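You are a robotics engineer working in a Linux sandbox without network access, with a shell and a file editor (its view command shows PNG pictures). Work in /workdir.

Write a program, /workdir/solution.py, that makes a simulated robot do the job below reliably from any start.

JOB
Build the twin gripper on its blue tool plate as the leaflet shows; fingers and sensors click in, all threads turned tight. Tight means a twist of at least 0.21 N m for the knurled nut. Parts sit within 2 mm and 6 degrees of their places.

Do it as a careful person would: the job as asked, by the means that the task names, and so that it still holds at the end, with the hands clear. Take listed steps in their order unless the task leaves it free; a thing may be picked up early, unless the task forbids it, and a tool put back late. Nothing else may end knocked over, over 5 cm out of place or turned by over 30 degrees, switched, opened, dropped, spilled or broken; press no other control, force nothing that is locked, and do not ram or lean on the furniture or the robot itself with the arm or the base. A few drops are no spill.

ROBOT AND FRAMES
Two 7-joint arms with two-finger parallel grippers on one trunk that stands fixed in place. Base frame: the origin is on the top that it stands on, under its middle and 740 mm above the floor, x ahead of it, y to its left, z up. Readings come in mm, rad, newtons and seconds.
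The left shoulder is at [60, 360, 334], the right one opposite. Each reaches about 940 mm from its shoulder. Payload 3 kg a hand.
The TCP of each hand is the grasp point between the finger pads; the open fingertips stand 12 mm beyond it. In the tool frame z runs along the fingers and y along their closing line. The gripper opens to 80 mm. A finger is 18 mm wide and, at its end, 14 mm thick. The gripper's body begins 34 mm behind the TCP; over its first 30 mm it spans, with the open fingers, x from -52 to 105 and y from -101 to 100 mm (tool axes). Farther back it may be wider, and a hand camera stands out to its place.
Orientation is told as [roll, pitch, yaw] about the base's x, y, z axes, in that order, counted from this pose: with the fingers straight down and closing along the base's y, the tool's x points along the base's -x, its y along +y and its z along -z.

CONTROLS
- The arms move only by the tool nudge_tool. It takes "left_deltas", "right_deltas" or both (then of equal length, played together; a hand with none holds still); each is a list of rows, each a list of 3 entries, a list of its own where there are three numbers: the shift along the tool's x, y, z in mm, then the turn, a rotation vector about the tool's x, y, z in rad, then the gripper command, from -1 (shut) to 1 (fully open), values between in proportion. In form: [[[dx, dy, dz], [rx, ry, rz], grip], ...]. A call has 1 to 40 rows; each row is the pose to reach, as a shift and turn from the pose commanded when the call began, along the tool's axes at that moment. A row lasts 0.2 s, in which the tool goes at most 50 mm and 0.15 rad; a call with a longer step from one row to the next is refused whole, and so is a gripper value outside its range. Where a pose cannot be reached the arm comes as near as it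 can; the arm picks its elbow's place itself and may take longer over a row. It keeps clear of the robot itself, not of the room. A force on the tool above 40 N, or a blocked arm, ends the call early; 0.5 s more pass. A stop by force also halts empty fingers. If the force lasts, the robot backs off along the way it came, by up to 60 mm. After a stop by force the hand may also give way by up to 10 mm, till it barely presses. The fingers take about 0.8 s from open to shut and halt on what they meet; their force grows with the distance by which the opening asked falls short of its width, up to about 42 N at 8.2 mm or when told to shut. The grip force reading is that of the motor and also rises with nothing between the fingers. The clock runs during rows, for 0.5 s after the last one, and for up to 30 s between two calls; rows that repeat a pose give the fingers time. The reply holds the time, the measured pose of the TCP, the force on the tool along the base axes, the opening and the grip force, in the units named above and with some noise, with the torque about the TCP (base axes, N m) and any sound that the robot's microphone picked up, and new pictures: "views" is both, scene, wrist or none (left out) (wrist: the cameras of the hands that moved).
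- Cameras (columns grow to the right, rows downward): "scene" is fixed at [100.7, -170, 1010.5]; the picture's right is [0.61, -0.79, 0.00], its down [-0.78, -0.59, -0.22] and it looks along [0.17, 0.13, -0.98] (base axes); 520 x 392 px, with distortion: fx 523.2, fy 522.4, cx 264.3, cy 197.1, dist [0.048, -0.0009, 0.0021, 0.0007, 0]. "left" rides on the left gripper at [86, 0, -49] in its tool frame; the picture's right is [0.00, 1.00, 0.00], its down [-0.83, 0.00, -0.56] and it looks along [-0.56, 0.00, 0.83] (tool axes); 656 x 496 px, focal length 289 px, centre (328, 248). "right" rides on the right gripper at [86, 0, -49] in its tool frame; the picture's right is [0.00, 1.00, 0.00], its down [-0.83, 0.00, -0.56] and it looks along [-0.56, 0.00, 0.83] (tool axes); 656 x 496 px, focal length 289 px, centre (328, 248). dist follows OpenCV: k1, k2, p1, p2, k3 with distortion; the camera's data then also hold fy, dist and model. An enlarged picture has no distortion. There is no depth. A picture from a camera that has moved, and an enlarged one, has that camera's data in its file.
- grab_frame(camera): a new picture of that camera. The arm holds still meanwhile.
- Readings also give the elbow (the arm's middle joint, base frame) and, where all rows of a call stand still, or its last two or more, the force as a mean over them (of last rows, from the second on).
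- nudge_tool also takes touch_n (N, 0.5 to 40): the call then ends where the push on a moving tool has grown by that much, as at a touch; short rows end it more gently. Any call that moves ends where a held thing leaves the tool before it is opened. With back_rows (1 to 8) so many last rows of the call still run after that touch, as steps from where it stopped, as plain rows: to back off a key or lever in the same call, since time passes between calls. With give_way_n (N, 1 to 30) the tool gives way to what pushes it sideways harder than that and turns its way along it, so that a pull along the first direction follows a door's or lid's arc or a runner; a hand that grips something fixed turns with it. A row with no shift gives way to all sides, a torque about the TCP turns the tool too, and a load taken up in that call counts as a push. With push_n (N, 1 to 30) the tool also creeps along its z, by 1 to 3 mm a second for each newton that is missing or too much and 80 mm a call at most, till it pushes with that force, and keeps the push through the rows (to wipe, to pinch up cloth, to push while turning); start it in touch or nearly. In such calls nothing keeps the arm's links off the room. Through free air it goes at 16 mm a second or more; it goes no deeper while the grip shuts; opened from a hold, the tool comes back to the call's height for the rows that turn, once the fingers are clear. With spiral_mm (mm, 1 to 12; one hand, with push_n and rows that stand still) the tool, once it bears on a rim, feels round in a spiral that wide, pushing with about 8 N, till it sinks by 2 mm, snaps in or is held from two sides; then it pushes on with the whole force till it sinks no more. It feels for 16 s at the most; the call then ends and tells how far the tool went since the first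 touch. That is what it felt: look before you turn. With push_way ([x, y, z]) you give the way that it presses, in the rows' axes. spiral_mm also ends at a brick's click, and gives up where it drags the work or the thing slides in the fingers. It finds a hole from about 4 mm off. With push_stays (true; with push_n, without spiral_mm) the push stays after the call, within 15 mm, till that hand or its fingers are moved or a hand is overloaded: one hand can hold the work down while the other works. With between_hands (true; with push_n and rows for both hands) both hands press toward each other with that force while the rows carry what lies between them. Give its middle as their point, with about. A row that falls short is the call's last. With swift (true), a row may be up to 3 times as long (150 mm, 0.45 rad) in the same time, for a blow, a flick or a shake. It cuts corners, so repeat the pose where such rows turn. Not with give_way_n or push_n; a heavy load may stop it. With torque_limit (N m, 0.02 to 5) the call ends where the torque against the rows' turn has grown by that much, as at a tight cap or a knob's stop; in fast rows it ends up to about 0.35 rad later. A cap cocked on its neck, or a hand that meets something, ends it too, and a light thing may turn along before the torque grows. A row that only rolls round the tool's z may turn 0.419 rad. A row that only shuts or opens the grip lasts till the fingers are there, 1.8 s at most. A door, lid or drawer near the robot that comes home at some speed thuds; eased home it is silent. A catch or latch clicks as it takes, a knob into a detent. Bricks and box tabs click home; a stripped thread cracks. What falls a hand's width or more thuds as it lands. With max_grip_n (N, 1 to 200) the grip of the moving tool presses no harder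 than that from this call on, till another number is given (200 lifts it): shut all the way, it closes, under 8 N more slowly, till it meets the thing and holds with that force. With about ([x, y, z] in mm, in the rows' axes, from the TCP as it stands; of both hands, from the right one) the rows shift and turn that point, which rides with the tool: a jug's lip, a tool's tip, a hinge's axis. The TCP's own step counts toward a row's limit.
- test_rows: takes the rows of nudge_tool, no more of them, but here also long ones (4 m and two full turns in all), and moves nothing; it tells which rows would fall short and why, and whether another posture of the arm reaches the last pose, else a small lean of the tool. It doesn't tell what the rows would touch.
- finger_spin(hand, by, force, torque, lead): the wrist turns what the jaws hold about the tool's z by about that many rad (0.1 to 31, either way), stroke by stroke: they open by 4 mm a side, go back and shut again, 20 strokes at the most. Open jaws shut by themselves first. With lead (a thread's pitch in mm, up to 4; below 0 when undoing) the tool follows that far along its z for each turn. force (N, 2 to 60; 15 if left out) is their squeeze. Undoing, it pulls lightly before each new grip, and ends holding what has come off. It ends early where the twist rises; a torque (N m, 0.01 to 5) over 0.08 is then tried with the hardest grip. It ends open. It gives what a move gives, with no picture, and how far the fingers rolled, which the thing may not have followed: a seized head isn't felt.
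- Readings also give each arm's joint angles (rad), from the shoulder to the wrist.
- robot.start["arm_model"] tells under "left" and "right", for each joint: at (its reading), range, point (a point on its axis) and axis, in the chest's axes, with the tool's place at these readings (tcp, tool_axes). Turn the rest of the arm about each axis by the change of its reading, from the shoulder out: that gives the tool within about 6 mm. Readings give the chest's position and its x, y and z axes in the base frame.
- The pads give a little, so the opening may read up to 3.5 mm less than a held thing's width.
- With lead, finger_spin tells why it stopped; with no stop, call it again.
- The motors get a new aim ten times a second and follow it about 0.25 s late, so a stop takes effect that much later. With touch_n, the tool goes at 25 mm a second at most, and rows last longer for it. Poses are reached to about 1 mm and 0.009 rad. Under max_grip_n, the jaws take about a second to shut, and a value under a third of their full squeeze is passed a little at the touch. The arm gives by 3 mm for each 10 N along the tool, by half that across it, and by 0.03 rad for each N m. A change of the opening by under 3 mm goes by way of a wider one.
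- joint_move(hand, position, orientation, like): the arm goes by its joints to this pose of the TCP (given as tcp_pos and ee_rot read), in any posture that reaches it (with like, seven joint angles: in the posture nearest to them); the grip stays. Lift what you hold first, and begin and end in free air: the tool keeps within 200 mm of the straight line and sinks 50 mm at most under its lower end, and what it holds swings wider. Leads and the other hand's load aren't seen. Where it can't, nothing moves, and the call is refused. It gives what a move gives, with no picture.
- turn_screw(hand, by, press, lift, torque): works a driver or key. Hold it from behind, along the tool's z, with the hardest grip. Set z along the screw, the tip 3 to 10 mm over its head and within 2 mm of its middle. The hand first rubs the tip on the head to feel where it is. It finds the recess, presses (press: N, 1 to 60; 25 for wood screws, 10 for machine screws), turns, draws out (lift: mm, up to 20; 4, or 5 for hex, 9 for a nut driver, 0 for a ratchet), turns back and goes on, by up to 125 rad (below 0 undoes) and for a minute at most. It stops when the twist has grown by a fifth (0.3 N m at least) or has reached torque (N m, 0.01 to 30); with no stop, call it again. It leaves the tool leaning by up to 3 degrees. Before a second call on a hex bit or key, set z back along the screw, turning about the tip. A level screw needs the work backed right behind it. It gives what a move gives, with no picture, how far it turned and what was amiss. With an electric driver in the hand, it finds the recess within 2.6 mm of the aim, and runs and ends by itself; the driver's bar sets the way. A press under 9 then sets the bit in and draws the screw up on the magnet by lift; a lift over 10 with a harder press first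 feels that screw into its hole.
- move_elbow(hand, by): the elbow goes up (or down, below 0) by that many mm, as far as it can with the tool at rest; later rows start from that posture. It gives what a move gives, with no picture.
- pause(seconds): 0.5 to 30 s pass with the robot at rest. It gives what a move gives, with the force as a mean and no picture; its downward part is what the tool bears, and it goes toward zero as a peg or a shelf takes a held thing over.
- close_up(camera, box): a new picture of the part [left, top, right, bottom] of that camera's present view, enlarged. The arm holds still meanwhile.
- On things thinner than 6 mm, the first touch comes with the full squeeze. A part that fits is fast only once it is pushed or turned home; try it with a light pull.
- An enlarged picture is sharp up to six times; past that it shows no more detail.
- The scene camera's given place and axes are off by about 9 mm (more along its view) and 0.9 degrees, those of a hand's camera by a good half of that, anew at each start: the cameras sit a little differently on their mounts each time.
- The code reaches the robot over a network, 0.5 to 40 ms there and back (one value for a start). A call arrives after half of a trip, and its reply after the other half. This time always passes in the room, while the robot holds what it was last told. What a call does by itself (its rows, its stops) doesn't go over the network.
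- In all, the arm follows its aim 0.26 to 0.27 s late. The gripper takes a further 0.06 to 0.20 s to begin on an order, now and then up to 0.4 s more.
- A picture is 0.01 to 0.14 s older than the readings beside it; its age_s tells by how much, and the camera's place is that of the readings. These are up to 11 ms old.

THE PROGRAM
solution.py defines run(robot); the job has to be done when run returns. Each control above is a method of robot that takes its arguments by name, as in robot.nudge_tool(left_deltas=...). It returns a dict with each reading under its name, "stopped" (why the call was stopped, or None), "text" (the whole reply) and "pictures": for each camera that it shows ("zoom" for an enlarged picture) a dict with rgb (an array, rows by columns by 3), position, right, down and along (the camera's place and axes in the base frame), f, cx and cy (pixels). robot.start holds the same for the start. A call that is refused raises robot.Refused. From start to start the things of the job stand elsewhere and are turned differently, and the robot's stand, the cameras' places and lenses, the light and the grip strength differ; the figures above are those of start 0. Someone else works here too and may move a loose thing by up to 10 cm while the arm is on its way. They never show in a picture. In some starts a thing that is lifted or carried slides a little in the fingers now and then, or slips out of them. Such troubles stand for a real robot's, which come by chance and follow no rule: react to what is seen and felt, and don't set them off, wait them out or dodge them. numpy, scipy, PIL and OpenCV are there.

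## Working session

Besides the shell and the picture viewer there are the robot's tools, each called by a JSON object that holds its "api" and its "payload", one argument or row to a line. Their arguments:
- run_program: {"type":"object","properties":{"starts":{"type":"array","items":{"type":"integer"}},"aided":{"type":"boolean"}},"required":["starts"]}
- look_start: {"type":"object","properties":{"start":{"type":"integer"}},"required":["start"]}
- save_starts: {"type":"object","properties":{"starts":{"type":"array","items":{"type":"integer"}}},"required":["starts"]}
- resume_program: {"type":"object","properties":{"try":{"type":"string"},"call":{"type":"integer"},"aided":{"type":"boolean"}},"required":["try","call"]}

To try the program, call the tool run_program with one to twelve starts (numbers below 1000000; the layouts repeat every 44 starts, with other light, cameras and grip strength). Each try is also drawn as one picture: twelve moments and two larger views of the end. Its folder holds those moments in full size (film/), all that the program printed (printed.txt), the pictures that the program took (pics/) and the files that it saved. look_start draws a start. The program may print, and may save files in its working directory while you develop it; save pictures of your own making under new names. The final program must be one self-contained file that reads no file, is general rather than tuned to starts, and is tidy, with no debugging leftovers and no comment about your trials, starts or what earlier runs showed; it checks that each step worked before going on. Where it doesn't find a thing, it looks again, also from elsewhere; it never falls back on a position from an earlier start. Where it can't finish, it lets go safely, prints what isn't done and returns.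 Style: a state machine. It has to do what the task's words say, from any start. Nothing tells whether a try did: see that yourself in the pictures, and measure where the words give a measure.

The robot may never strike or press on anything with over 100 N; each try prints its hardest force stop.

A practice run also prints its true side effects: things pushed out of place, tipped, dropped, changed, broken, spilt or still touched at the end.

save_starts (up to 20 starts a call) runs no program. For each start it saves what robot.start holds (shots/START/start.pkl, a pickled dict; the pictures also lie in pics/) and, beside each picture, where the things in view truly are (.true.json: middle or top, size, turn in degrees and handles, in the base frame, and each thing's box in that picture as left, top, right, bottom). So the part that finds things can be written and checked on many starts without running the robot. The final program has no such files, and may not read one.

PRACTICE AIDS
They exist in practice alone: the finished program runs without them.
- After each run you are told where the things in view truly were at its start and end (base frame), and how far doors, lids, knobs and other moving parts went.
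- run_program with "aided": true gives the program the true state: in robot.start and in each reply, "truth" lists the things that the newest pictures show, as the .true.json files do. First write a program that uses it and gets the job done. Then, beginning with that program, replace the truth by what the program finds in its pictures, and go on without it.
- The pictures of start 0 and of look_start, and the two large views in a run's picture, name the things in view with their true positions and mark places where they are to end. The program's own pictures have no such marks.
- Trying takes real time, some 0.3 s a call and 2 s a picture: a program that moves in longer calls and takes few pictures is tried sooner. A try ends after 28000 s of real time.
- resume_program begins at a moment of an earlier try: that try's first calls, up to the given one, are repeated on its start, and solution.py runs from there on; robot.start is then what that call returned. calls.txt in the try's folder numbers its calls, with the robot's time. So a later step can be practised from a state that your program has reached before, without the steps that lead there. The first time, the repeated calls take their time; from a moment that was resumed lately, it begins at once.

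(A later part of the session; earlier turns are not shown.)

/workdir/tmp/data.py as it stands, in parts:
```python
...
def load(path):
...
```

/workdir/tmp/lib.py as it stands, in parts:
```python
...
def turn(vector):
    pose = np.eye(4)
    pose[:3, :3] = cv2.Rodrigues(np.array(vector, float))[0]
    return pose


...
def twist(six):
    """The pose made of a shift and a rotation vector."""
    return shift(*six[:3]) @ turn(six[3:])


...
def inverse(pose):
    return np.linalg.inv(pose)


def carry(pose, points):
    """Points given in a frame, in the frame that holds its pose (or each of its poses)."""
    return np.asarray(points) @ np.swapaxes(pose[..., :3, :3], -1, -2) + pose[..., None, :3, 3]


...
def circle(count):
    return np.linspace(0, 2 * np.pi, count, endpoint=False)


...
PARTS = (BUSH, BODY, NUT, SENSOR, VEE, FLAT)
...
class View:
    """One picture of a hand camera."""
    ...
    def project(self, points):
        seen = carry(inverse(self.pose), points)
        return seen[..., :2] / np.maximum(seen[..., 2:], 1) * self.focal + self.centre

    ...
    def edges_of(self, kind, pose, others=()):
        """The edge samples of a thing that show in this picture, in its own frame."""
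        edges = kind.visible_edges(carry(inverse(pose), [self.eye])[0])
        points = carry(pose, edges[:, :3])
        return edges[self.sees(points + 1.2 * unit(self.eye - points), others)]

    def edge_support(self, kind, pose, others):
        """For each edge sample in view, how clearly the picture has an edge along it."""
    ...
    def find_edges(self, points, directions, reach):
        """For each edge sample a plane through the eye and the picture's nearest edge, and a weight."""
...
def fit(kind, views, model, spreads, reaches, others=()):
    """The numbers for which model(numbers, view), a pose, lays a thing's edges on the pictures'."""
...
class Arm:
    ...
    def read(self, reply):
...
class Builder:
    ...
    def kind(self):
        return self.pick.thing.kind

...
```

```bash
cd /workdir && cat src/c_vision.py src/g_scene.py
```

```text
# ---------------------------------------------------------------- pictures

PICTURE = np.array([656.0, 496.0])
FOCAL = 289.0
MAT_COLOUR = np.array([-0.31, -0.2, 4.7], np.float32)
FOOT = 60, 360  # where the left arm stands; the right one is opposite
CAMERA = shift(86, 0, -49) @ turn(-0.595 * Y) @ turn(np.pi / 2 * Z)  # in the tool frame


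def edge_field(image, floor):
    """Per pixel the clear edge that runs there, as cos and sin of twice its normal's angle."""
    dx, dy = (cv2.Sobel(image, cv2.CV_32F, *order, scale=1 / 8) for order in ((1, 0), (0, 1)))
    xx, yy, xy = (cv2.GaussianBlur((a * b).sum(2), (0, 0), 0.6) for a, b in ((dx, dx), (dy, dy), (dx, dy)))
    return np.dstack([xx - yy, 2 * xy]) / (xx + yy + floor ** 2)[..., None]


def sample(image, pixels):
    """An image's values at an array of pixels; zero outside of it."""
    flat = pixels.reshape(-1, 2).astype(np.float32)
    padded = np.resize(flat, (len(flat) // 1000 + 1, 1000, 2))
    values = cv2.remap(image, padded, None, cv2.INTER_LINEAR)
    return values.reshape(-1, *image.shape[2:])[:len(flat)].reshape(pixels.shape[:-1] + image.shape[2:])


def ramp(values, none, full):
    """Zero at one bound and beyond, one at the other bound and beyond."""
    return np.clip((values - none) / (full - none), 0, 1)


def from_feet(x, y):
    """How far places are from the nearer arm's foot."""
    return np.hypot(x - FOOT[0], abs(y) - FOOT[1])


def behind_feet(points, eye):
    """Which points are hidden by the foot of an arm."""
    return np.any([Rod(60, -10, 400, at=(FOOT[0], side * FOOT[1])).blocks(np.array(points), eye) for side in SIDES], axis=0)


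class View:
    """One picture of a hand camera."""

    def __init__(self, picture, arm, past_load=False):
        self.arm, self.opening = arm, arm.width
        self.covered = [arm.load] if past_load and len(arm.load) else []
        self.rgb = picture['rgb']
        self.focal, self.centre = picture['f'], np.array([picture['cx'], picture['cy']]) - 0.5
        self.reported = shift(*picture['position'])
        axes = np.array([picture['right'], picture['down'], picture['along']]).T
        self.reported[:3, :3] = Rotation.from_matrix(axes).as_matrix()
        self.tool = self.reported @ inverse(CAMERA)
        colours = self.colours()[::4, ::4]
        greenish = (abs(colours - MAT_COLOUR) < (0.15, 0.15, 1.2)).all(-1)
        if greenish.mean() > 0.25 and self.focal < 1.5 * FOCAL:
            arm.mat_colour = np.median(colours[greenish], axis=0)

    @property
    def pose(self):
        return self.reported @ self.arm.mount

    @property
    def eye(self):
        return self.pose[:3, 3]

    def project(self, points):
        seen = carry(inverse(self.pose), points)
        return seen[..., :2] / np.maximum(seen[..., 2:], 1) * self.focal + self.centre

    def scale(self, point):
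        """Pixels per mm at a point."""
        return self.focal / max((point - self.eye) @ self.pose[:3, 2], 1)

    def colours(self):
        """Per pixel the logarithms of red over green, of blue over green and of green."""
        red, green, blue = cv2.split(np.log(cv2.GaussianBlur(self.rgb.astype(np.float32), (0, 0), 0.7) + 4))
        return np.dstack([red - green, blue - green, green])

    def paints(self):
        """Per pixel how well it matches each paint (0 to 255), judged against the mat's colour."""
        red, blue, light = cv2.split(self.colours() - self.arm.mat_colour)
        glare = 0.7 * ramp(self.rgb[..., :2].min(2).astype(np.float32), 240, 252)
        matches = {
            'mat': ramp(np.hypot(red, blue), 0.12, 0.06) * ramp(light, -1.6, -1.1),
            'grey': ramp(np.hypot(red - 0.3, blue - 0.13), 0.22, 0.13) * ramp(light, -1.3, -0.8),
            'dark': ramp(light, -0.3, -0.8),
            'blue': ramp(blue - red, 0.15, 0.4) * ramp(blue, 0.15, 0.3),
            'green': ramp(red, -0.15, -0.4) * ramp(blue, 0.2, 0.0),
            'orange': ramp(red, 0.48, 0.62) * ramp(blue, 0.0, -0.2),
            'yellow': ramp(blue, -0.15, -0.35) * ramp(abs(red - 0.38), 0.25, 0.15) * ramp(light, -0.8, -0.4),
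            'brass': np.maximum(ramp(blue - 0.4 * red, -0.1, -0.25) * ramp(abs(red - 0.3), 0.5, 0.38), glare)}
        matches['not mat'] = 1 - matches['mat']
        return (255 * np.dstack([matches[paint] for paint in PAINTS])).astype(np.uint8)

    def tone(self):
        return cv2.GaussianBlur(np.sqrt(self.rgb.astype(np.float32)), (0, 0), 0.6)

    def edge_field(self):
        return edge_field(self.tone, 0.25)

    def free(self):
        """One where the picture is not covered by the hand itself."""
        mask = np.ones(self.rgb.shape[:2], np.uint8)
        for points in [box.corners for box in finger_boxes(self.opening) + HAND[:1]] + self.covered:
            points = carry(self.tool, points + 1.2 * np.sign(points - points.mean(0)))
            cv2.fillConvexPoly(mask, cv2.convexHull(self.project(points).round().astype(np.int32)), 0)
        return cv2.erode(mask, np.ones((5, 5), np.uint8), borderValue=0)

    def sees(self, points, others=()):
        """Which points show in the picture, with other things standing in the way."""
        seen = (sample(self.free, self.project(points)) > 0) & ~behind_feet(points, self.eye)
        for other in others:
            if seen.any():
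                to_other = inverse(other.pose)
                seen[seen] = ~other.kind.blocks(carry(to_other, points[seen]), carry(to_other, [self.eye])[0])
        return seen

    def skyline(self, points):
        """Per pixel the height of the highest one among the points that show there."""
        heights = np.zeros(self.rgb.shape[:2], np.float32)
        pixels = self.project(points).round().astype(int)[:, ::-1]
        inside = ((pixels >= 0) & (pixels < heights.shape)).all(1)
        np.maximum.at(heights, tuple(pixels[inside].T), points[inside, 2])
        return cv2.morphologyEx(heights, cv2.MORPH_CLOSE, np.ones((2 * int(self.focal / 200 + 1) + 1,) * 2, np.uint8))

    def edges_of(self, kind, pose, others=()):
        """The edge samples of a thing that show in this picture, in its own frame."""
        edges = kind.visible_edges(carry(inverse(pose), [self.eye])[0])
        points = carry(pose, edges[:, :3])
        return edges[self.sees(points + 1.2 * unit(self.eye - points), others)]

    def edge_support(self, kind, pose, others):
        """For each edge sample in view, how clearly the picture has an edge along it."""
        edges = self.edges_of(kind, pose, others)
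        points, directions = carry(pose, edges[:, :3]), edges[:, 3:] @ pose[:3, :3].T
        du, dv = unit(self.project(points + 0.1 * directions) - self.project(points)).T
        normals = unit(cross(points - self.eye, directions))
        found = sample(self.edge_field, self.project(points + np.array([-0.5, 0, 0.5])[:, None, None] * normals))
        return np.max(found[..., 0] * (dv ** 2 - du ** 2) - found[..., 1] * 2 * du * dv, axis=0)

    def paint_support(self, kind, pose, others):
        """For each patch in view, how well it has its paint.

        Metal mirrors the ground unless it faces up: bare metal tells nothing then, and brass may look dark, above all on the plate.
        """
        patches = kind.visible_patches(carry(inverse(pose), [self.eye])[0])
        points, normals = carry(pose, patches[:, :3]), patches[:, 3:6] @ pose[:3, :3].T
        paints, facing_up = patches[:, 6].astype(int), normals[:, 2] > 0.6
        matches = sample(self.paints, self.project(points)) / 255
        darkened = ((paints == PAINTS.index('brass')) & ~facing_up) * (1.0 if carry(pose, [kind.middle])[0, 2] > 11 else 0.6)
        support = np.maximum(matches[np.arange(len(paints)), paints], darkened * matches[:, PAINTS.index('dark')])
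        return support[((paints > PAINTS.index('dark')) | facing_up) & self.sees(points + 0.5 * normals, others)]

    def find_edges(self, points, directions, reach):
        """For each edge sample a plane through the eye and the picture's nearest edge, and a weight."""
        normals = unit(cross(points - self.eye, directions))
        pixel = 1 / self.scale(points.mean(0))
        reach = max(reach, 1.3 * pixel)
        step = max(0.5 * pixel, reach / 12)
        offsets = np.arange(-np.ceil(reach / step) - 2, np.ceil(reach / step) + 3) * step
        grid = points[:, None] + normals[:, None] * offsets[:, None]
        profile = np.mean([sample(self.tone, self.project(grid + along * directions[:, None]))
                           for along in (-0.6, 0, 0.6)], axis=0)
        slope = np.linalg.norm(profile[:, 2:] - profile[:, :-2], axis=2)
        before, here, after = slope[:, :-2], slope[:, 1:-1], slope[:, 2:]
        offsets = offsets[2:-2]
        appeal = np.where((here >= before) & (here > after), np.sqrt(here), 0) * np.exp(-(offsets / reach) ** 2)
        best = np.arange(len(points)), appeal.argmax(1)
        bend = np.maximum(2 * here[best] - before[best] - after[best], 1e-6)
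        offset = offsets[best[1]] + step * np.clip((after[best] - before[best]) / bend / 2, -0.5, 0.5)
        weight = (appeal[best] > 0) * here[best] ** 2 / (here[best] ** 2 + 0.5 ** 2)
        return unit(cross(points + normals * offset[:, None] - self.eye, directions)), weight


def fit(kind, views, model, spreads, reaches, others=()):
    """The numbers for which model(numbers, view), a pose, lays a thing's edges on the pictures'."""
    spreads = np.asarray(spreads, float)
    numbers = np.zeros(len(spreads))
    for reach in reaches:
        found = []
        for view in views:
            pose = model(numbers, view)
            edges = view.edges_of(kind, pose, others)
            if len(edges) > 5:
                points = carry(pose, edges[:, :3])
                normals, weights = view.find_edges(points, edges[:, 3:] @ pose[:3, :3].T, reach)
                slopes = [((carry(model(numbers + 1e-3 * change, view), edges[:, :3]) - points) * normals).sum(1)
                          for change in np.diag(spreads)]
                noise = np.full(len(points), np.hypot(0.15, 0.4 / view.scale(points.mean(0))))
                found.append(np.c_[((points - view.eye) * normals).sum(1), weights, noise, 1e3 * np.array(slopes).T])
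        if not found:
            break
        found = np.vstack(found)
        (misses, weights, noise), slopes = found[:, :3].T, found[:, 3:]
        step = np.zeros(len(spreads))
        for _ in range(5):
            trust = weights / noise ** 2 / (1 + ((misses + slopes @ step) / np.maximum(noise, reach / 4)) ** 2) / 6
            step = -np.linalg.solve(slopes.T @ (slopes * trust[:, None]) + np.eye(len(spreads)),
                                    slopes.T @ (misses * trust) + numbers / spreads)
        numbers = numbers + step * spreads
    return numbers


# ---------------------------------------------------------------- what is on the table

@dataclass(eq=False)
class Slot:
    """Where one part belongs."""
    step: int       # in the leaflet
    kind: Kind
    place: tuple    # of the seated part, in the plate's frame
    depth: float    # how far the part goes in after it reaches the rim
    started: bool = False  # a part is in it, but not known to be home
    filled: bool = False
    twists: int = 0        # how often its nut has been turned hard

    def __str__(self):
        return f'the {self.kind.name} on the {"left" if self.place[0] < 0 else "right"}'


def leaflet():
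    """The parts in the leaflet's order; the plate's label is at -y."""
    return [Slot(step, kind, (52 * side + x, y, z), depth)
            for step, kind, (x, y, z), depth in (
                (2, BUSH, (0, 12, 3), 9), (3, BODY, (0, 12, 12), 15), (4, NUT, (0, -42, 20), 7),
                (5, SENSOR, (0, 47, 4), 8), (6, VEE, (-12.5, 12, 61), 9), (6, FLAT, (12.5, 12, 61), 9))
            for side in SIDES]


class Scene:
    """The plate with what is fitted to it, the loose parts and the fixtures."""
    AREA = (20, -880), (744, 460)
    ANY_WAY = (3, 3, 5, 0.15, 0.15, 0.15), (5, 3, 2, 1.2, 1)  # the freedom and the reaches of a fit that may lift and tip

    def __init__(self):
        self.slots = leaflet()
        self.plate = None
        self.loose, self.stands = [], []
        self.fixtures = self.headroom()
        self.open_mat = None
        self.doubt = None         # a place where things are not as expected
        self.refuted = []         # things that seemed to be there, but were not at a close look
        self.mishaps = []         # the places where a part could not be taken
        self.dragged = np.eye(4)  # how far the robot has moved the plate, in the plate's own frame

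    @staticmethod
    def headroom(*bounds):
        """A relief that covers anything which may stand on the table."""
        relief = Relief.of_room(*bounds)
        x, _ = Relief.places()
        np.maximum(relief.heights, np.where(x > 40, np.clip(1.75 * (x - 470), 125, 270), Relief.NOTHING),
                   out=relief.heights)
        return relief

    @property
    def things(self):
        return [self.plate] * bool(self.plate) + self.loose + self.stands

    def others(self, thing):
        return [other for other in self.things if other is not thing]

    def relief(self, *without):
        relief = Relief(self.fixtures.heights)
        for thing in self.things:
            if thing not in without:
                relief.add(thing.points)
        for slot in self.slots:
            if slot.started and slot not in without:
                relief.add(carry(shift(z=slot.depth) @ self.seat(slot), slot.kind.points))
        return relief

    def cover(self, height=60):
        """The relief with all of the table taken as filled to a height, since things may have been moved."""
        return Relief(np.maximum(self.relief().heights, np.where(Relief.places()[0] > 40, height, Relief.NOTHING)))

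    def due(self):
        """The open slots of the leaflet's next step."""
        step = min((slot.step for slot in self.slots if not slot.filled), default=None)
        return [slot for slot in self.slots if slot.step == step and not slot.filled]

    def seat(self, slot):
        return self.plate.pose @ shift(*slot.place)

    @contextlib.contextmanager
    def plate_at(self, pose):
        """Supposes for a while that the plate lay elsewhere."""
        before, self.plate.pose = self.plate.pose, pose
        yield
        self.plate.pose = before

    def mark(self, slot, filled):
        """Notes a slot's state; the plate's shape takes in the parts on it."""
        slot.filled, slot.started = filled, False
        shapes = [shape.moved(np.array(slot.place)) for slot in self.slots if slot.filled for shape in slot.kind.shapes]
        self.plate.kind = Kind(PLATE.name, PLATE.shapes + shapes, step=PLATE.step)

    def missing(self, kind):
        """How many parts of a kind are still needed but not known."""
        return (sum(slot.kind is kind and not (slot.filled or slot.started) for slot in self.slots)
                - sum(thing.kind is kind for thing in self.loose))

    def rough_plate(self, views):
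        """The largest blue patch on the table as a pose, or None."""
        volume = Volume(views, *self.AREA)
        blue = ndimage.binary_opening(volume.paint('blue', 12) > 0.4, np.ones((7, 7)))
        labels, count = ndimage.label(ndimage.binary_fill_holes(blue))
        sizes = np.bincount(labels[labels > 0], minlength=count + 1)
        if sizes.max() * Relief.CELL ** 2 < 9000:
            return None
        middle, size, angle = cv2.minAreaRect(volume.places[labels == sizes.argmax()].astype(np.float32))
        return shift(*middle) @ turn(np.radians(angle + 90 * (size[0] < size[1])) * Z)

    def calibrate(self, arm, views, rough):
        """Finds how a hand's camera sits on its mount, and the plate with it; tells whether that worked."""
        results = []
        for start in (rough, rough @ turn(np.pi * Z)):
            def plate(numbers):
                return start @ twist([*numbers[6:8], 0, 0, 0, numbers[8]])

            def as_seen(numbers, view):
                return view.pose @ inverse(twist(numbers[:6])) @ inverse(view.pose) @ plate(numbers)

            arm.mount = np.eye(4)
            numbers = fit(PLATE, views, as_seen, [6, 6, 12, 0.015, 0.015, 0.015, 8, 8, 0.06],
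                          [18, 14, 10, 8, 5, 3, 2, 1.2, 1, 1])
            arm.mount = twist(numbers[:6])
            results.append((Thing(PLATE, plate(numbers), rate(PLATE, plate(numbers), views) or 0.0), arm.mount))
        best, arm.mount = max(results, key=lambda result: result[0].rating)
        if best.rating > FOUND:
            self.plate = best
        return best.rating > FOUND

    def find_stands(self, volume):
        for kind in (FINGER_STAND, SENSOR_STAND):
            found = [refine(guess, volume.views, self.things) for guess in volume.candidates(kind, kind.rests[0], 4)]
            found = [stand for stand in found if stand.rating > FOUND
                     and all(stand.overlap(thing) < 0.2 for thing in self.things)]
            self.stands += sorted(found, key=lambda stand: -stand.rating)[:1]

    def in_hole(self, kind, seat, depth, views):
        """The part that may be in a hole, at the height at which it fits the pictures best."""
        return max((refine(Thing(kind, shift(z=height) @ seat), views, self.things,
                           (0.1, 0.1, 3, 0, 0, 0), (3, 2, 1, 0.7)) for height in spread(0, depth, 4)),
                   key=lambda thing: thing.rating - 0.1 * (thing.pose[2, 3] < seat[2, 3] - 2))

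    def search(self, volume, kinds=PARTS):
        """Looks for the missing parts in their slots, plainly on the table, then in any pose; returns the loose ones."""
        for slot in self.due():
            if self.missing(slot.kind) > 0 and not slot.started:
                slot.started = self.in_hole(slot.kind, self.seat(slot), slot.depth, volume.views).rating > 0.65
        found, known, blobs = [], len(self.loose), volume.blobs(self.open_mat)

        def rank(thing):
            return self.trust(thing) + 0.1 * any(np.linalg.norm(thing.middle[:2] - blob) < 12 for blob in blobs)

        for finds, least in ((self.plain_finds, PLAIN), (self.finds_at_blobs, PLAIN), (self.finds_on_plate, PLAIN),
                             (self.odd_finds, FOUND - 0.05)):
            found += [thing for kind in kinds if self.missing(kind) > 0 for thing in finds(kind, volume)]
            for thing in sorted(found, key=rank, reverse=True):
                if self.trust(thing) > least and self.missing(thing.kind) > 0 and self.has_room(thing):
                    self.loose.append(thing)
        return self.loose[known:]

    def trust(self, thing):
        """A thing's rating, less where a close look has shown such a thing not to be."""
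        return thing.rating - 0.1 * sum(other.kind is thing.kind and np.linalg.norm(other.middle - thing.middle) < 25
                                        for other in self.refuted)

    def plain_finds(self, kind, volume, level=0.0, count=4):
        """What looks like such a part lying flat at a level, or a little raised if that fits clearly better."""
        guesses = (filter(self.has_room, volume.candidates(kind, shift(z=level) @ rest, 12)) for rest in kind.rests)
        for guess in [guess for some in guesses for guess in itertools.islice(some, count)]:
            flat = refine(guess, volume.views, self.things)
            if flat.rating > FOUND:
                raised = refine(flat, volume.views, self.things, *self.ANY_WAY)
                yield raised if raised.rating > flat.rating + 0.04 and raised.points[:, 2].min() > -1.5 else flat

    def finds_at_blobs(self, kind, volume):
        """The best ways to explain by such a part what else there is on the mat."""
        for place in volume.blobs(self.open_mat):
            yield from self.plain_finds(kind, volume.near(place, kind.radius + 10), count=2)
            for yaw in circle(12 if kind.rounded else 0):
                yield refine(Thing(kind, shift(*place) @ turn(yaw * Z) @ kind.rests[1]), volume.views, self.things,
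                             (4, 4, 0, 0, 0, 0.25), (4, 3, 2, 1.2, 1))

    def finds_on_plate(self, kind, volume):
        return list(filter(self.on_plate, self.plain_finds(kind, volume.near(self.plate.middle, 110), 12)))

    def on_plate(self, thing, margin=1.0):
        return PLATE.holds(carry(inverse(self.plate.pose), [thing.middle * (1, 1, 0)]), margin)[0]

    def odd_finds(self, kind, volume):
        """What looks like such a part leaning on something or lying on top of it."""
        relief, tried = self.relief(), []
        parts = self.loose + [Thing(slot.kind, self.seat(slot)) for slot in self.slots if slot.filled or slot.started]
        alike = [part for part in parts if part.kind is kind or (kind is BUSH and part.kind in CLICKING)]

        def possible(thing):
            """Whether it rests on something, and is more than the image of a known part behind it."""
            lowest, middle = thing.points[:, 2].min(), thing.middle
            return (self.has_room(thing) and lowest > -4 and min(lowest, relief.clearance(thing.points, (14,))) < 10
                    and sum(view.sees([middle])[0] * (1 if view.sees(2 * middle[None] - view.eye, alike)[0] else -1)
                            for view in volume.views) > 0)

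        def likeliest(things):
            return filter(possible, sorted(things, key=lambda thing: -thing.rating))

        hints = likeliest(guess for height in (0, 10, 20, 36, 70)[:5 if kind in CLICKING else 3] for rest in kind.rests
                          for guess in volume.candidates(kind, shift(z=height) @ rest, 6))
        hints = (hint for hint in hints if all(np.linalg.norm((hint.middle - old) * (1, 1, 0.3)) > 15 for old in tried))
        for hint in itertools.islice(hints, 3):
            tried.append(hint.middle)
            near = volume.near(hint.middle, kind.radius + 16)
            guesses = likeliest(guess for attitude in kind.attitudes for rise in (-7, 0, 7)
                                for guess in near.candidates(kind, shift(z=hint.middle[2] + rise) @ attitude, 1))
            for thing in likeliest(refine(guess, volume.views, self.things, *self.ANY_WAY)
                                   for guess in itertools.islice(guesses, 14)):
                yield Thing(kind, thing.pose, thing.rating - 0.02)  # so free a fit is flattered
                if thing.rating > PLAIN and self.missing(kind) == 1:
                    return

    def track(self, views, focus=None, held=()):
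        """Checks the things in view; fits the one in focus anew, and forgets those that are gone."""
        for thing in [thing for thing in self.things if thing is focus or thing not in self.stands]:
            others = self.others(thing) + list(held)
            corners, share = carry(thing.pose, thing.kind.coarse), 0.6 if thing in self.loose else 0.1
            near = [view for view in views if view.scale(thing.middle) > 0.7 and view.sees(corners, others).mean() > share]
            rating = rate(thing.kind, thing.pose, near, others) if near else None
            enough = np.clip(thing.rating - 0.12, FOUND - 0.12, FOUND) if thing in self.loose else FOUND
            if rating is None or (thing is not focus and rating > enough):
                continue
            seen = refine(thing, near, others)
            if seen.rating < PLAIN:
                wider = refine(thing, near, others, (8, 8, 0, 0, 0, 0.2), (12, 8, 5, 3, 2, 1.2, 1))
                seen = wider if wider.rating > seen.rating + 0.03 else seen
            if seen.rating > enough:
                thing.pose, thing.rating = seen.pose, seen.rating
            elif thing not in self.stands and (thing is focus or seen.rating < enough - 0.15):
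                self.lose(thing)

    def lose(self, thing):
        self.doubt = thing.middle
        if thing is self.plate:
            self.plate.rating = 0.0
        elif thing in self.loose:
            self.loose.remove(thing)

    def find_plate(self, volume):
        """Looks for the plate after it has been moved."""
        found = [refine(Thing(guess.kind, pose), volume.views, (), (6, 6, 0, 0, 0, 0.08), (10, 6, 3, 2, 1.2, 1))
                 for guess in volume.candidates(self.plate.kind, np.eye(4), 3)
                 for pose in (guess.pose, guess.pose @ turn(np.pi * Z))]
        for seen in found:
            if seen.rating > max(FOUND, self.plate.rating):
                self.plate.pose, self.plate.rating = seen.pose, seen.rating

    def has_room(self, thing):
        """Whether a thing can be there; it may stick in one of the plate's holes."""
        in_the_open = self.open_mat is None or self.open_mat[Relief.cells(thing.middle)]
        return in_the_open and all(thing.overlap(other) < (0.45 if other is self.plate and thing.kind is BUSH else 0.2)
                                   for other in self.things)

    def map_fixtures(self, volume):
        """Maps what is neither mat nor a known thing: leaflets in front, tall blocks, and low clutter."""
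        x, y = np.moveaxis(volume.places, -1, 0)
        mat, known = volume.paint('mat', 0), Relief().add(np.vstack([thing.points for thing in self.things]))
        bare = ndimage.binary_opening(mat > 0.5, np.ones((9, 9)))
        bounds = y[bare].min(), max(x[bare].max(), 700)
        on_table = (y > y[bare].min()) & (x < x[bare].max())

        def covered(margin, width):
            cells = ndimage.binary_fill_holes((mat < 0.15) & on_table & (x > 150)) & (known.widen(margin)[volume.window] < 0)
            return ndimage.maximum_filter(ndimage.minimum_filter(cells, width), width)

        def lengths(cells):
            patches = ndimage.label(cells)[0]
            return Relief.CELL * np.take([0] + [max(patches[box].shape) for box in ndimage.find_objects(patches)], patches)

        blocks, clutter = covered(4, 21), lengths(covered(24, 5)) > 100
        blocks |= np.cumsum(blocks & (x > 440), axis=0) > 10
        behind_front = Relief.CELL * np.cumsum(ndimage.maximum_filter1d(blocks & (x > 440), 21, axis=1), axis=0)
        tops = np.where(x > 440, np.minimum(2 * behind_front + 8, 270), np.clip(0.87 * lengths(blocks), 73, 110))
        heights = np.select([blocks, clutter], [tops, 40], Relief.NOTHING)
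        self.fixtures = self.headroom(*bounds)
        self.fixtures.heights[volume.window] = np.maximum(Relief.of_room(*bounds).heights[volume.window], heights)
        self.open_mat = np.zeros(Relief.SIZE, bool)
        self.open_mat[volume.window] = on_table & ~blocks & ~clutter
```

```bash
cd /workdir/tmp && cat t91.py && echo ------- && cat t85.py && echo ---- && cat ../dev_log.py && cat ed.py && cat ../build.py
```

```text
# dataset of hold sightings
from t61 import *
out=[]
for d in sorted(glob.glob('/workdir/runs/03[4-9]_start*')):
    run=d.split('/')[-1]
    try: H=pickle.load(open(d+'/holds.pkl','rb'))
    except OSError: continue
    arms,views,truth,p=setup(run); V={v.n:v for v in views}
    for n,kind,gripped,held,tries,lean,w,tr,tag in H:
        v=V[n]; v.arm=type('A',(),{})() if 0 else v.arm
        out.append(dict(run=run,n=n,kind=kind,gripped=gripped,held=held,tries=tries,lean=lean,w=w,tr=tr,tag=tag,rgb=cv2.imencode('.png',v.rgb)[1],mount=v.arm.mount,opening=v.opening,focal=v.focal,centre=v.centre,reported=v.reported,tool=v.tool))
pickle.dump(out,open('holds_all.pkl','wb')); print(len(out), sum(o['lean']>0.6 for o in out))
-------
import re,glob,numpy as np,collections
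C=collections.defaultdict(list); bad=[]; nosnap=[]
for d in sorted(glob.glob('/workdir/runs/03[1-9]_start*')):
    L=open(d+'/log.txt').read().split('\n')
    for i,l in enumerate(L):
        m=re.match(r'   PLAN (\w+) (.*?) at .* lean (\d+) w(\d+).*-> (.*?) m\d',l)
        if m: kind=m[2].replace(' finger','').split()[-1]; info=(m[3],m[4],m[5][:5])
        m=re.match(r'      hold (\[.*?\]) s=(\S+) true-est \[(.*?)\]',l)
        if m:
            e=np.array(m[3].split(),float); s=float(m[2]); C[kind].append(s)
            if s<0.6 or abs(e[2])>2.4 or np.hypot(*e[:2])>3.2: bad.append((d[-3:],i,kind,*info,' '.join(m[1].split()),s,e))
        if 'touch26' in l and 'part-place' in l:
            nosnap.append((d[-3:],kind,'snap' in l,any('snap' in x for x in L[i+1:i+4]),[x.split('dz')[1][:40] for x in L[i:i+12] if 'seated' in x][:1]))
for k,v in C.items(): print(k,len(v),np.percentile(v,[1,5,25,50]).round(2))
for b in bad: print(*b)
print(len(nosnap),sum(x[2] for x in nosnap)); [print(*x) for x in nosnap if not x[2]]
----


CAP = 3000
LOG = open('log.txt', 'w')
HIST = []; HOLDS = []
def note(*a): print(*a, file=LOG, flush=True)
def sixs(p): v = untwist(p); return f'{v[:3]} {np.degrees(v[3:]).round(1)}'

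import fcntl
@contextlib.contextmanager
def slot_lock():
    try: files = [open(f'/tmp/devlock{i}', 'a') for i in range(3)]
    except OSError:
        yield; return
    got = None
    while not got:
        for f in files:
            try: fcntl.flock(f, fcntl.LOCK_EX | fcntl.LOCK_NB); got = f; break
            except OSError: pass
        else: time.sleep(1)
    try: yield
    finally:
        for f in files: f.close()

def run(robot):
    robot = Recorder(robot)
    b = Builder(robot)
    t00 = time.time(); events = []
    def true_near(kind, mid):
        return min((t for t in robot.last.get('truth') or [] if t['name'] == kind.name), key=lambda t: np.linalg.norm(t['centre'] - mid), default=None)
    step0 = b.step
    def step(state):
        robot.tag = state.__name__; t0 = time.time()
        note(f'== {state.__name__} call {len(robot.log)} t={robot.last["t"]:.0f} real={t0-t00:.0f} cpu={time.process_time():.0f}')
        if t0 - t00 > CAP: note('   !! CAP'); events.append('CAP'); return None
        if state.__name__ in ('choose', 'inspect', 'finish', 'find'):
            S = b.scene
            d = (dict(start={k: v for k, v in robot.start.items() if k != 'pictures'}, things=[(t.kind.name, t.pose) for t in S.things], heights=S.fixtures.heights, open_mat=S.open_mat,
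                             slots=[(s.filled, s.started) for s in S.slots], arms=[a.side for a in b.planner.arms], dragged=S.dragged))
            pickle.dump(d, open('scene.pkl' if b.moves == 0 else 'last.pkl', 'wb'))
            HIST.append((len(robot.log), state.__name__, d['things'], d['slots'])); pickle.dump(HIST, open('hist.pkl', 'wb'))
        if state.__name__ in ('take_stock', 'find0'):
            with slot_lock(): nxt = step0(state)
        else: nxt = step0(state)
        if state.__name__ == 'choose' and nxt == b.approach:
            p, q = b.pick, b.place
            note(f'   PLAN {p.arm.side} {p.thing.kind.name} at {p.thing.middle.round()} up{p.thing.pose[2,2]:.1f} lean {np.degrees(p.grasp.lean):.0f} w{p.grasp.width} open {p.opening} m{p.merit:.2f} q{p.hover.round(1)} -> {q.slot or ("stand" if q.holder else q.pose[:2,3].round())} m{q.merit:.2f} stroke {np.degrees(q.stroke):.0f} cpu {time.time()-t0:.0f}')
        if state.__name__ in ('take_stock', 'find') or (state.__name__ == 'confirm' and nxt != b.choose):
            note('   stock', ' '.join(f'{t.kind.name.replace(" finger", "").split()[-1]}{t.rating:.2f}' for t in b.scene.things), 'missing', [k.name for k in PARTS if b.scene.missing(k) > 0], [(t['centre'], t['tilt']) for t in robot.last.get('truth') or [] if any(k.name == t['name'] and b.scene.missing(k) > 0 for k in PARTS)])
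        if state.__name__ == 'calibrate':
            pickle.dump({a.side: a.mount for a in b.planner.arms}, open('mounts.pkl', 'wb'))
            note('   mounts', [(a.side, sixs(a.mount)) for a in b.planner.arms])
        return nxt
    b.step = step
    play0 = Arm.play
    def play(arm, rows, **kw):
        ok = play0(arm, rows, **kw)
        tail = [l for l in arm.text.split('chest axes')[-1].split('\n')[1:] if not l.startswith('stop') and 'head pan' not in l and 'head tilt' not in l]
        if robot.tag in ('insert', 'start_nut', 'screw', 'tighten', 'release', 'set_down', 'press', 'drag', 'rake') or tail or (arm.stopped):
            rel = ''
            if b.place: rel = ('part-place ' + str(((arm.pose @ b.held) - b.place.pose)[:3, 3].round(1))) if b.held is not None else 'tool ' + str((lambda v: np.r_[v[:3], 57.3 * v[3:]].round(1))(untwist(inverse(b.place.pose @ b.pick.grasp.pose) @ arm.pose)))
            note(f'   mv#{len(robot.log)-1}', ' '.join(f'{k[:5]}{v:.3g}' for k, v in kw.items() if k != 'push_way'), rel, 'F', arm.force.round(1), f'w{arm.width:.1f} sq{arm.squeeze:.0f}', (arm.stopped or '').replace('stopped in ', '').replace(' hand)', ')').replace('the force on the tool changed by as much as', 'touch')[:50], *[l[:70] for l in tail])
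        return ok
    Arm.play = play
    hold0 = b.sight_hold
    def sight_hold(view):
        r = hold0(view)
        v = untwist(b.held @ inverse(b.gripped)); mid = carry(view.tool @ b.held, [b.kind.middle])[0]; tr = true_near(b.kind, mid)
        HOLDS.append((len(robot.log) - 1, b.kind.name, b.gripped, b.held, b.tries, b.pick.grasp.lean, b.pick.grasp.width, tr, robot.tag)); pickle.dump(HOLDS, open('holds.pkl', 'wb'))
        note(f'      hold {np.r_[v[:3], v[3:] * 57.3].round(1)} s={r:.2f}', f'true-est {(tr["centre"] - mid).round(1)} tilt {tr["tilt"]}' if tr else '')
        return r
    b.sight_hold = sight_hold
    follow0 = b.follow_holder
    def follow_holder(view, part):
        h = b.place.holder; p0 = h.pose
        try: follow0(view, part)
        finally:
            v = untwist(inverse(p0) @ h.pose)
            note(f'      {h.kind.name[-5:]} d {v[:2].round(1)} {v[5] * 57.3:.1f} r={h.rating:.2f}')
    b.follow_holder = follow_holder
    hole0 = Scene.in_hole
    def in_hole(s, kind, seat, depth, views):
        t = hole0(s, kind, seat, depth, views); tr = true_near(kind, t.middle)
        note(f'      seated {kind.name} dz {t.pose[2, 3] - seat[2, 3]:.2f} r={t.rating:.2f}', f'true {tr["foot_top_z"]} yaw {tr["yaw"]} off {np.linalg.norm((tr["centre"] - t.middle)[:2]):.0f}' if tr else '')
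        return t
    Scene.in_hole = in_hole
    lose0 = Scene.lose
    def lose(s, thing):
        tr = true_near(thing.kind, thing.middle)
        note('   LOST', thing.kind.name, thing.middle.round(), f'true {tr["centre"]} tilt {tr["tilt"]}' if tr else '')
        lose0(s, thing)
    Scene.lose = lose
    import builtins
    def say(*a, **k):
        if 'file' not in k: note('   ..' if str(a[0]).startswith('not done') else '   !!', *a)
        else: builtins.print(*a, **k)
    globals()['print'] = say
    try:
        b.run()
    except Exception:
        note(traceback.format_exc()); builtins.print(traceback.format_exc()[-150:])
    robot.save()
    builtins.print(f'filled {sum(s.filled for s in b.scene.slots)} moves {b.moves} troubles {b.troubles} real={time.time()-t00:.0f} cpu={time.process_time():.0f}', *events)
def _p(path): return '/workdir/src/'+path+('' if path.endswith('.py') else '.py')
def sub(path, old, new, count=1):
    s=open(_p(path)).read(); assert s.count(old)>=1, (path, old[:70]); open(_p(path),'w').write(s.replace(old,new,count))
def between(path, start, end, new):
    s=open(_p(path)).read(); a=s.index(start); b=s.index(end,a) if end else len(s); open(_p(path),'w').write(s[:a]+new+s[b:])
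import sys,glob
# usage: build.py [extra files...]  -> solution.py
s=''.join(open(f).read() for f in sorted(glob.glob('/workdir/src/*.py'))+sys.argv[1:])
open('/workdir/solution.py','w').write(s); compile(s,'solution.py','exec'); print(len(s.split('\n')),'lines')
```

```bash
cd /workdir/tmp && cat t61.py | head -50; cat base.py | head -20; python - <<'E'
import pickle
H=pickle.load(open('/workdir/tmp/holds_all.pkl','rb'))
print(H[0]['tr'])
E
```

```text
from data import *
from sim import make
def groups(views):
    out=[];cur=[]
    for v in views:
        if cur and (v.tag!=cur[-1].tag or (len(cur)>=9 and v.arm.side=='left' and cur[-1].arm.side=='right')): out.append(cur);cur=[]
        cur.append(v)
    return out+[cur]
def setup(run,scene='last.pkl'):
    import os
    arms,views,truth=load(run); M=pickle.load(open(f'/workdir/runs/{run}/mounts.pkl','rb'))
    for a in arms.values(): a.mount=M.get(a.side,np.eye(4))
    p=f'/workdir/runs/{run}/{scene}'
    if not os.path.exists(p): p=f'/workdir/runs/{run}/scene.pkl'
    return arms,views,truth,p
if __name__=='__main__':
  for run,kind,pose in (('031_start193',BUSH,shift(441,205,0)),):
    arms,views,truth,p=setup(run)
    for g in groups(views):
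        if g[0].tag not in('find',): continue
        _,S=make(p)
        t=refine(Thing(kind,pose),g,S.things)
        e=np.concatenate([v.edge_support(kind,t.pose,S.things) for v in g]); pa=np.concatenate([v.paint_support(kind,t.pose,S.things) for v in g])
        vol=Volume(g,*Scene.AREA)
        c=vol.candidates(kind,kind.rests[0],30)
        print(g[0].n,len(g),t.middle,round(t.rating,2),e.mean().round(2),pa.mean().round(2),[(i,round(float(x.rating),2)) for i,x in enumerate(c) if np.linalg.norm(x.middle-t.middle)<5],[round(float(x.rating),2) for x in c[:5]])
import numpy as np, cv2, pickle, time
from scipy.spatial.transform import Rotation as Rot
R0=np.diag([-1.,1.,-1.])
def rot(rpy): return Rot.from_euler('xyz',rpy).as_matrix()@R0
def rpy(R): return Rot.from_matrix(R@R0).as_euler('xyz')
class Arm:
    def __init__(s,robot,side):
        s.robot=robot; s.side=side; s.r=robot.start; s.g=1.0; s.e=np.zeros(3)
        s.sync()
    def sync(s):
        s.p=np.array(s.r[s.side+'_tcp_pos'],float); e=np.array(s.r[s.side+'_ee_rot'])
        e[2]+=2*np.pi*np.round((s.e[2]-e[2])/2/np.pi); s.e=e
    def mp(s): return np.array(s.r[s.side+'_tcp_pos'],float)
    def mR(s): return rot(s.r[s.side+'_ee_rot'])
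    def go(s,p=None,e=None,g=None,step=45,hold=0,ang=0.14,**kw):
        p=s.p if p is None else np.array(p,float); e=s.e if e is None else np.array(e,float)
        if g is not None: s.g=g
        n=int(max(1,np.ceil(np.linalg.norm(p-s.p)/step),np.ceil(np.linalg.norm(e-s.e)/ang)))
        W=[(s.p+(p-s.p)*i/n,s.e+(e-s.e)*i/n) for i in range(1,n+1)]; W+=[W[-1]]*hold
        while W:
{'name': 'centring bush', 'centre': [336.0, -27.0, 87.0], 'size': [12.0, 12.0, 19.0], 'yaw': 110.0, 'tilt': 0, 'foot_top_z': [78.0, 97.0]}
```

```bash
cd /workdir/tmp && cat > t92.py <<'E'
import sys,pickle
exec(''.join(open(f).read() for f in sorted(__import__('glob').glob('/workdir/src/*.py'))))
H=pickle.load(open('holds_all.pkl','rb'))
K={k.name:k for k in PARTS}
class A: pass
def mk(h):
    v=View.__new__(View); a=A(); a.mount=h['mount']; v.arm=a; v.opening=h['opening']; v.covered=[]
    v.rgb=cv2.imdecode(h['rgb'],1); v.focal=h['focal']; v.centre=h['centre']; v.reported=h['reported']; v.tool=h['tool']
    return v
if __name__=='__main__':
  out=[]
  part=int(sys.argv[1])
  for i,h in enumerate(H):
    if i%2!=part or h['tr'] is None: continue
    view=mk(h); kind=K[h['kind']]; gripped=h['gripped']
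    plumb = turn(np.arctan2(-view.tool[2, 0], -view.tool[2, 2]) * Y)
    def attempt(slid, tipped, spreads):
        def held(numbers):
            return plumb @ twist(numbers + (0, 0, slid, 0, tipped, 0)) @ inverse(plumb) @ gripped
        numbers = fit(kind, [view], lambda numbers, _: view.tool @ held(numbers), spreads, (2.5, 1.5, 1, 0.7))
        pose=view.tool @ held(numbers)
        support = view.edge_support(kind, pose, ())
        edges=view.edges_of(kind,pose); pts=carry(pose,edges[:,:3])
        n,w=view.find_edges(pts,edges[:,3:]@pose[:3,:3].T,0.7)
        miss=((pts-view.eye)*n).sum(1)
        fine=(w*np.exp(-(miss/0.25)**2)).sum()/(len(w)+1)
        err=h['tr']['centre']-carry(pose,[kind.middle])[0]
        return dict(s=support.sum()/(len(support)+1),fine=fine,n=len(support),num=numbers+(0,0,slid,0,tipped,0),err=err,way=(slid,tipped))
    R=[attempt(0,0,(1.0, 0.4, 0.05, 0.004, 0.01, 0.004))]
    for way in itertools.product((0,1.5,4,7,10,13)+(-1.5,-4)*(h['tries']>0),(0,) if kind.rounded and h['lean']<0.01 else (-0.08,0,0.08)):
        R.append(attempt(*way,(0.4, 0.4, 2.5, 0.004, 0.03, 0.004)))
    out.append((i,R))
  pickle.dump(out,open(f'hyp{part}.pkl','wb'))
E
time (python t92.py 0 & python t92.py 1; wait)
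cat > t93.py <<'E'
import pickle,numpy as np
H=pickle.load(open('holds_all.pkl','rb'))
D=sorted(pickle.load(open('hyp0.pkl','rb'))+pickle.load(open('hyp1.pkl','rb')),key=lambda x:x[0])
np.set_printoptions(precision=2,suppress=True,linewidth=200)
def old(R,h):
    b=max((r for r in R[1:] if r['way'][0]!=0),key=lambda r:r['s'])
    return b if b['s']>R[0]['s']+(0.05 if abs(R[0]['num'][0])<1.3 else -0.03) else R[0]
if __name__=='__main__':
  for i,R in D:
    h=H[i]; o=old(R,h); best=min(R,key=lambda r:abs(r['err'][2]))
    if abs(o['err'][2])>1.9 or abs(R[0]['err'][2])>1.9:
        print(i,h['run'][-3:],h['kind'][:8],'lean%.0f'%np.degrees(h['lean']),h['tag'][:3],'tilt',h['tr']['tilt'],'|',*['%s s%.2f f%.2f x%.1f z%.1f t%.0f e%.1f |'%(n,r['s'],r['fine'],r['num'][0],r['num'][2],r['num'][4]*57.3,r['err'][2]) for n,r in (('0',R[0]),('old',o),('best',best))])
E
python t93.py
```

```text
21 264 vee fing lean45 ins tilt 1 | 0 s0.65 f0.60 x0.7 z0.0 t0 e-1.9 | old s0.65 f0.60 x0.7 z0.0 t0 e-1.9 | best s0.66 f0.63 x0.2 z1.9 t1 e0.0 |
22 264 vee fing lean45 ins tilt 0 | 0 s0.77 f0.62 x0.7 z0.0 t0 e-2.1 | old s0.77 f0.62 x0.7 z0.0 t0 e-2.1 | best s0.77 f0.60 x0.3 z2.3 t5 e0.1 |
25 264 flat fin lean30 ins tilt 1 | 0 s0.66 f0.45 x0.7 z0.0 t-0 e-2.0 | old s0.82 f0.45 x-0.1 z1.7 t-2 e-0.4 | best s0.46 f0.54 x-0.1 z2.1 t1 e0.0 |
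51 268 flat fin lean60 ins tilt 2 | 0 s0.92 f0.50 x-0.4 z0.0 t-0 e-3.2 | old s0.92 f0.50 x-0.4 z0.0 t-0 e-3.2 | best s0.92 f0.57 x0.1 z3.0 t-1 e-0.1 |
52 268 flat fin lean60 ins tilt 1 | 0 s0.84 f0.29 x-0.5 z0.0 t-0 e-2.4 | old s0.84 f0.29 x-0.5 z0.0 t-0 e-2.4 | best s0.84 f0.61 x0.0 z2.4 t-1 e0.2 |
252 307 centring lean68 set tilt 12 | 0 s0.79 f0.40 x0.2 z0.0 t-0 e0.3 | old s0.86 f0.62 x-0.1 z2.1 t4 e1.9 | best s0.79 f0.40 x0.2 z0.0 t-0 e0.3 |
282 346 vee fing lean52 ins tilt 0 | 0 s0.79 f0.01 x0.0 z0.0 t0 e-0.0 | old s0.84 f0.17 x0.1 z4.8 t3 e4.5 | best s0.79 f0.01 x0.0 z0.0 t0 e-0.0 |
283 346 vee fing lean52 ins tilt 3 | 0 s0.78 f0.01 x0.0 z0.0 t0 e0.6 | old s0.84 f0.24 x0.1 z4.7 t3 e5.1 | best s0.78 f0.01 x0.0 z0.0 t0 e0.6 |
real	0m14.947s
user	0m28.201s
sys	0m1.298s
```

```bash
cd /workdir/tmp && cat > t94.py <<'E'
from t92 import *
from t93 import D,old
D=dict(D)
tiles=[]
for i in map(int,sys.argv[1:]):
    h=H[i]; v=mk(h); kind=K[h['kind']]; R=D[i]
    plumb = turn(np.arctan2(-v.tool[2, 0], -v.tool[2, 2]) * Y)
    row=[]
    for r in (None,R[0],old(R,h),min(R,key=lambda r:abs(r['err'][2]))):
        pose=v.tool@plumb@twist((r or R[0])['num'])@inverse(plumb)@h['gripped']
        if r is None: c=v.project(carry(pose,[kind.middle]))[0].astype(int)
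        s=2; x0,y0=max(c[0]-80,0),max(c[1]-90,0)
        im=cv2.resize(v.rgb[y0:y0+180,x0:x0+160],None,fx=s,fy=s,interpolation=cv2.INTER_CUBIC)
        if r:
            for p in v.project(carry(pose,v.edges_of(kind,pose)[:,:3])): cv2.circle(im,tuple(((p-(x0,y0)+.5)*s).astype(int)),1,(255,0,0),-1)
        row.append(im)
    tiles.append(np.hstack(row))
cv2.imwrite('a.png',np.vstack(tiles)[...,::-1])
E
python t94.py 282 51 21
```

```text
(no output)
```

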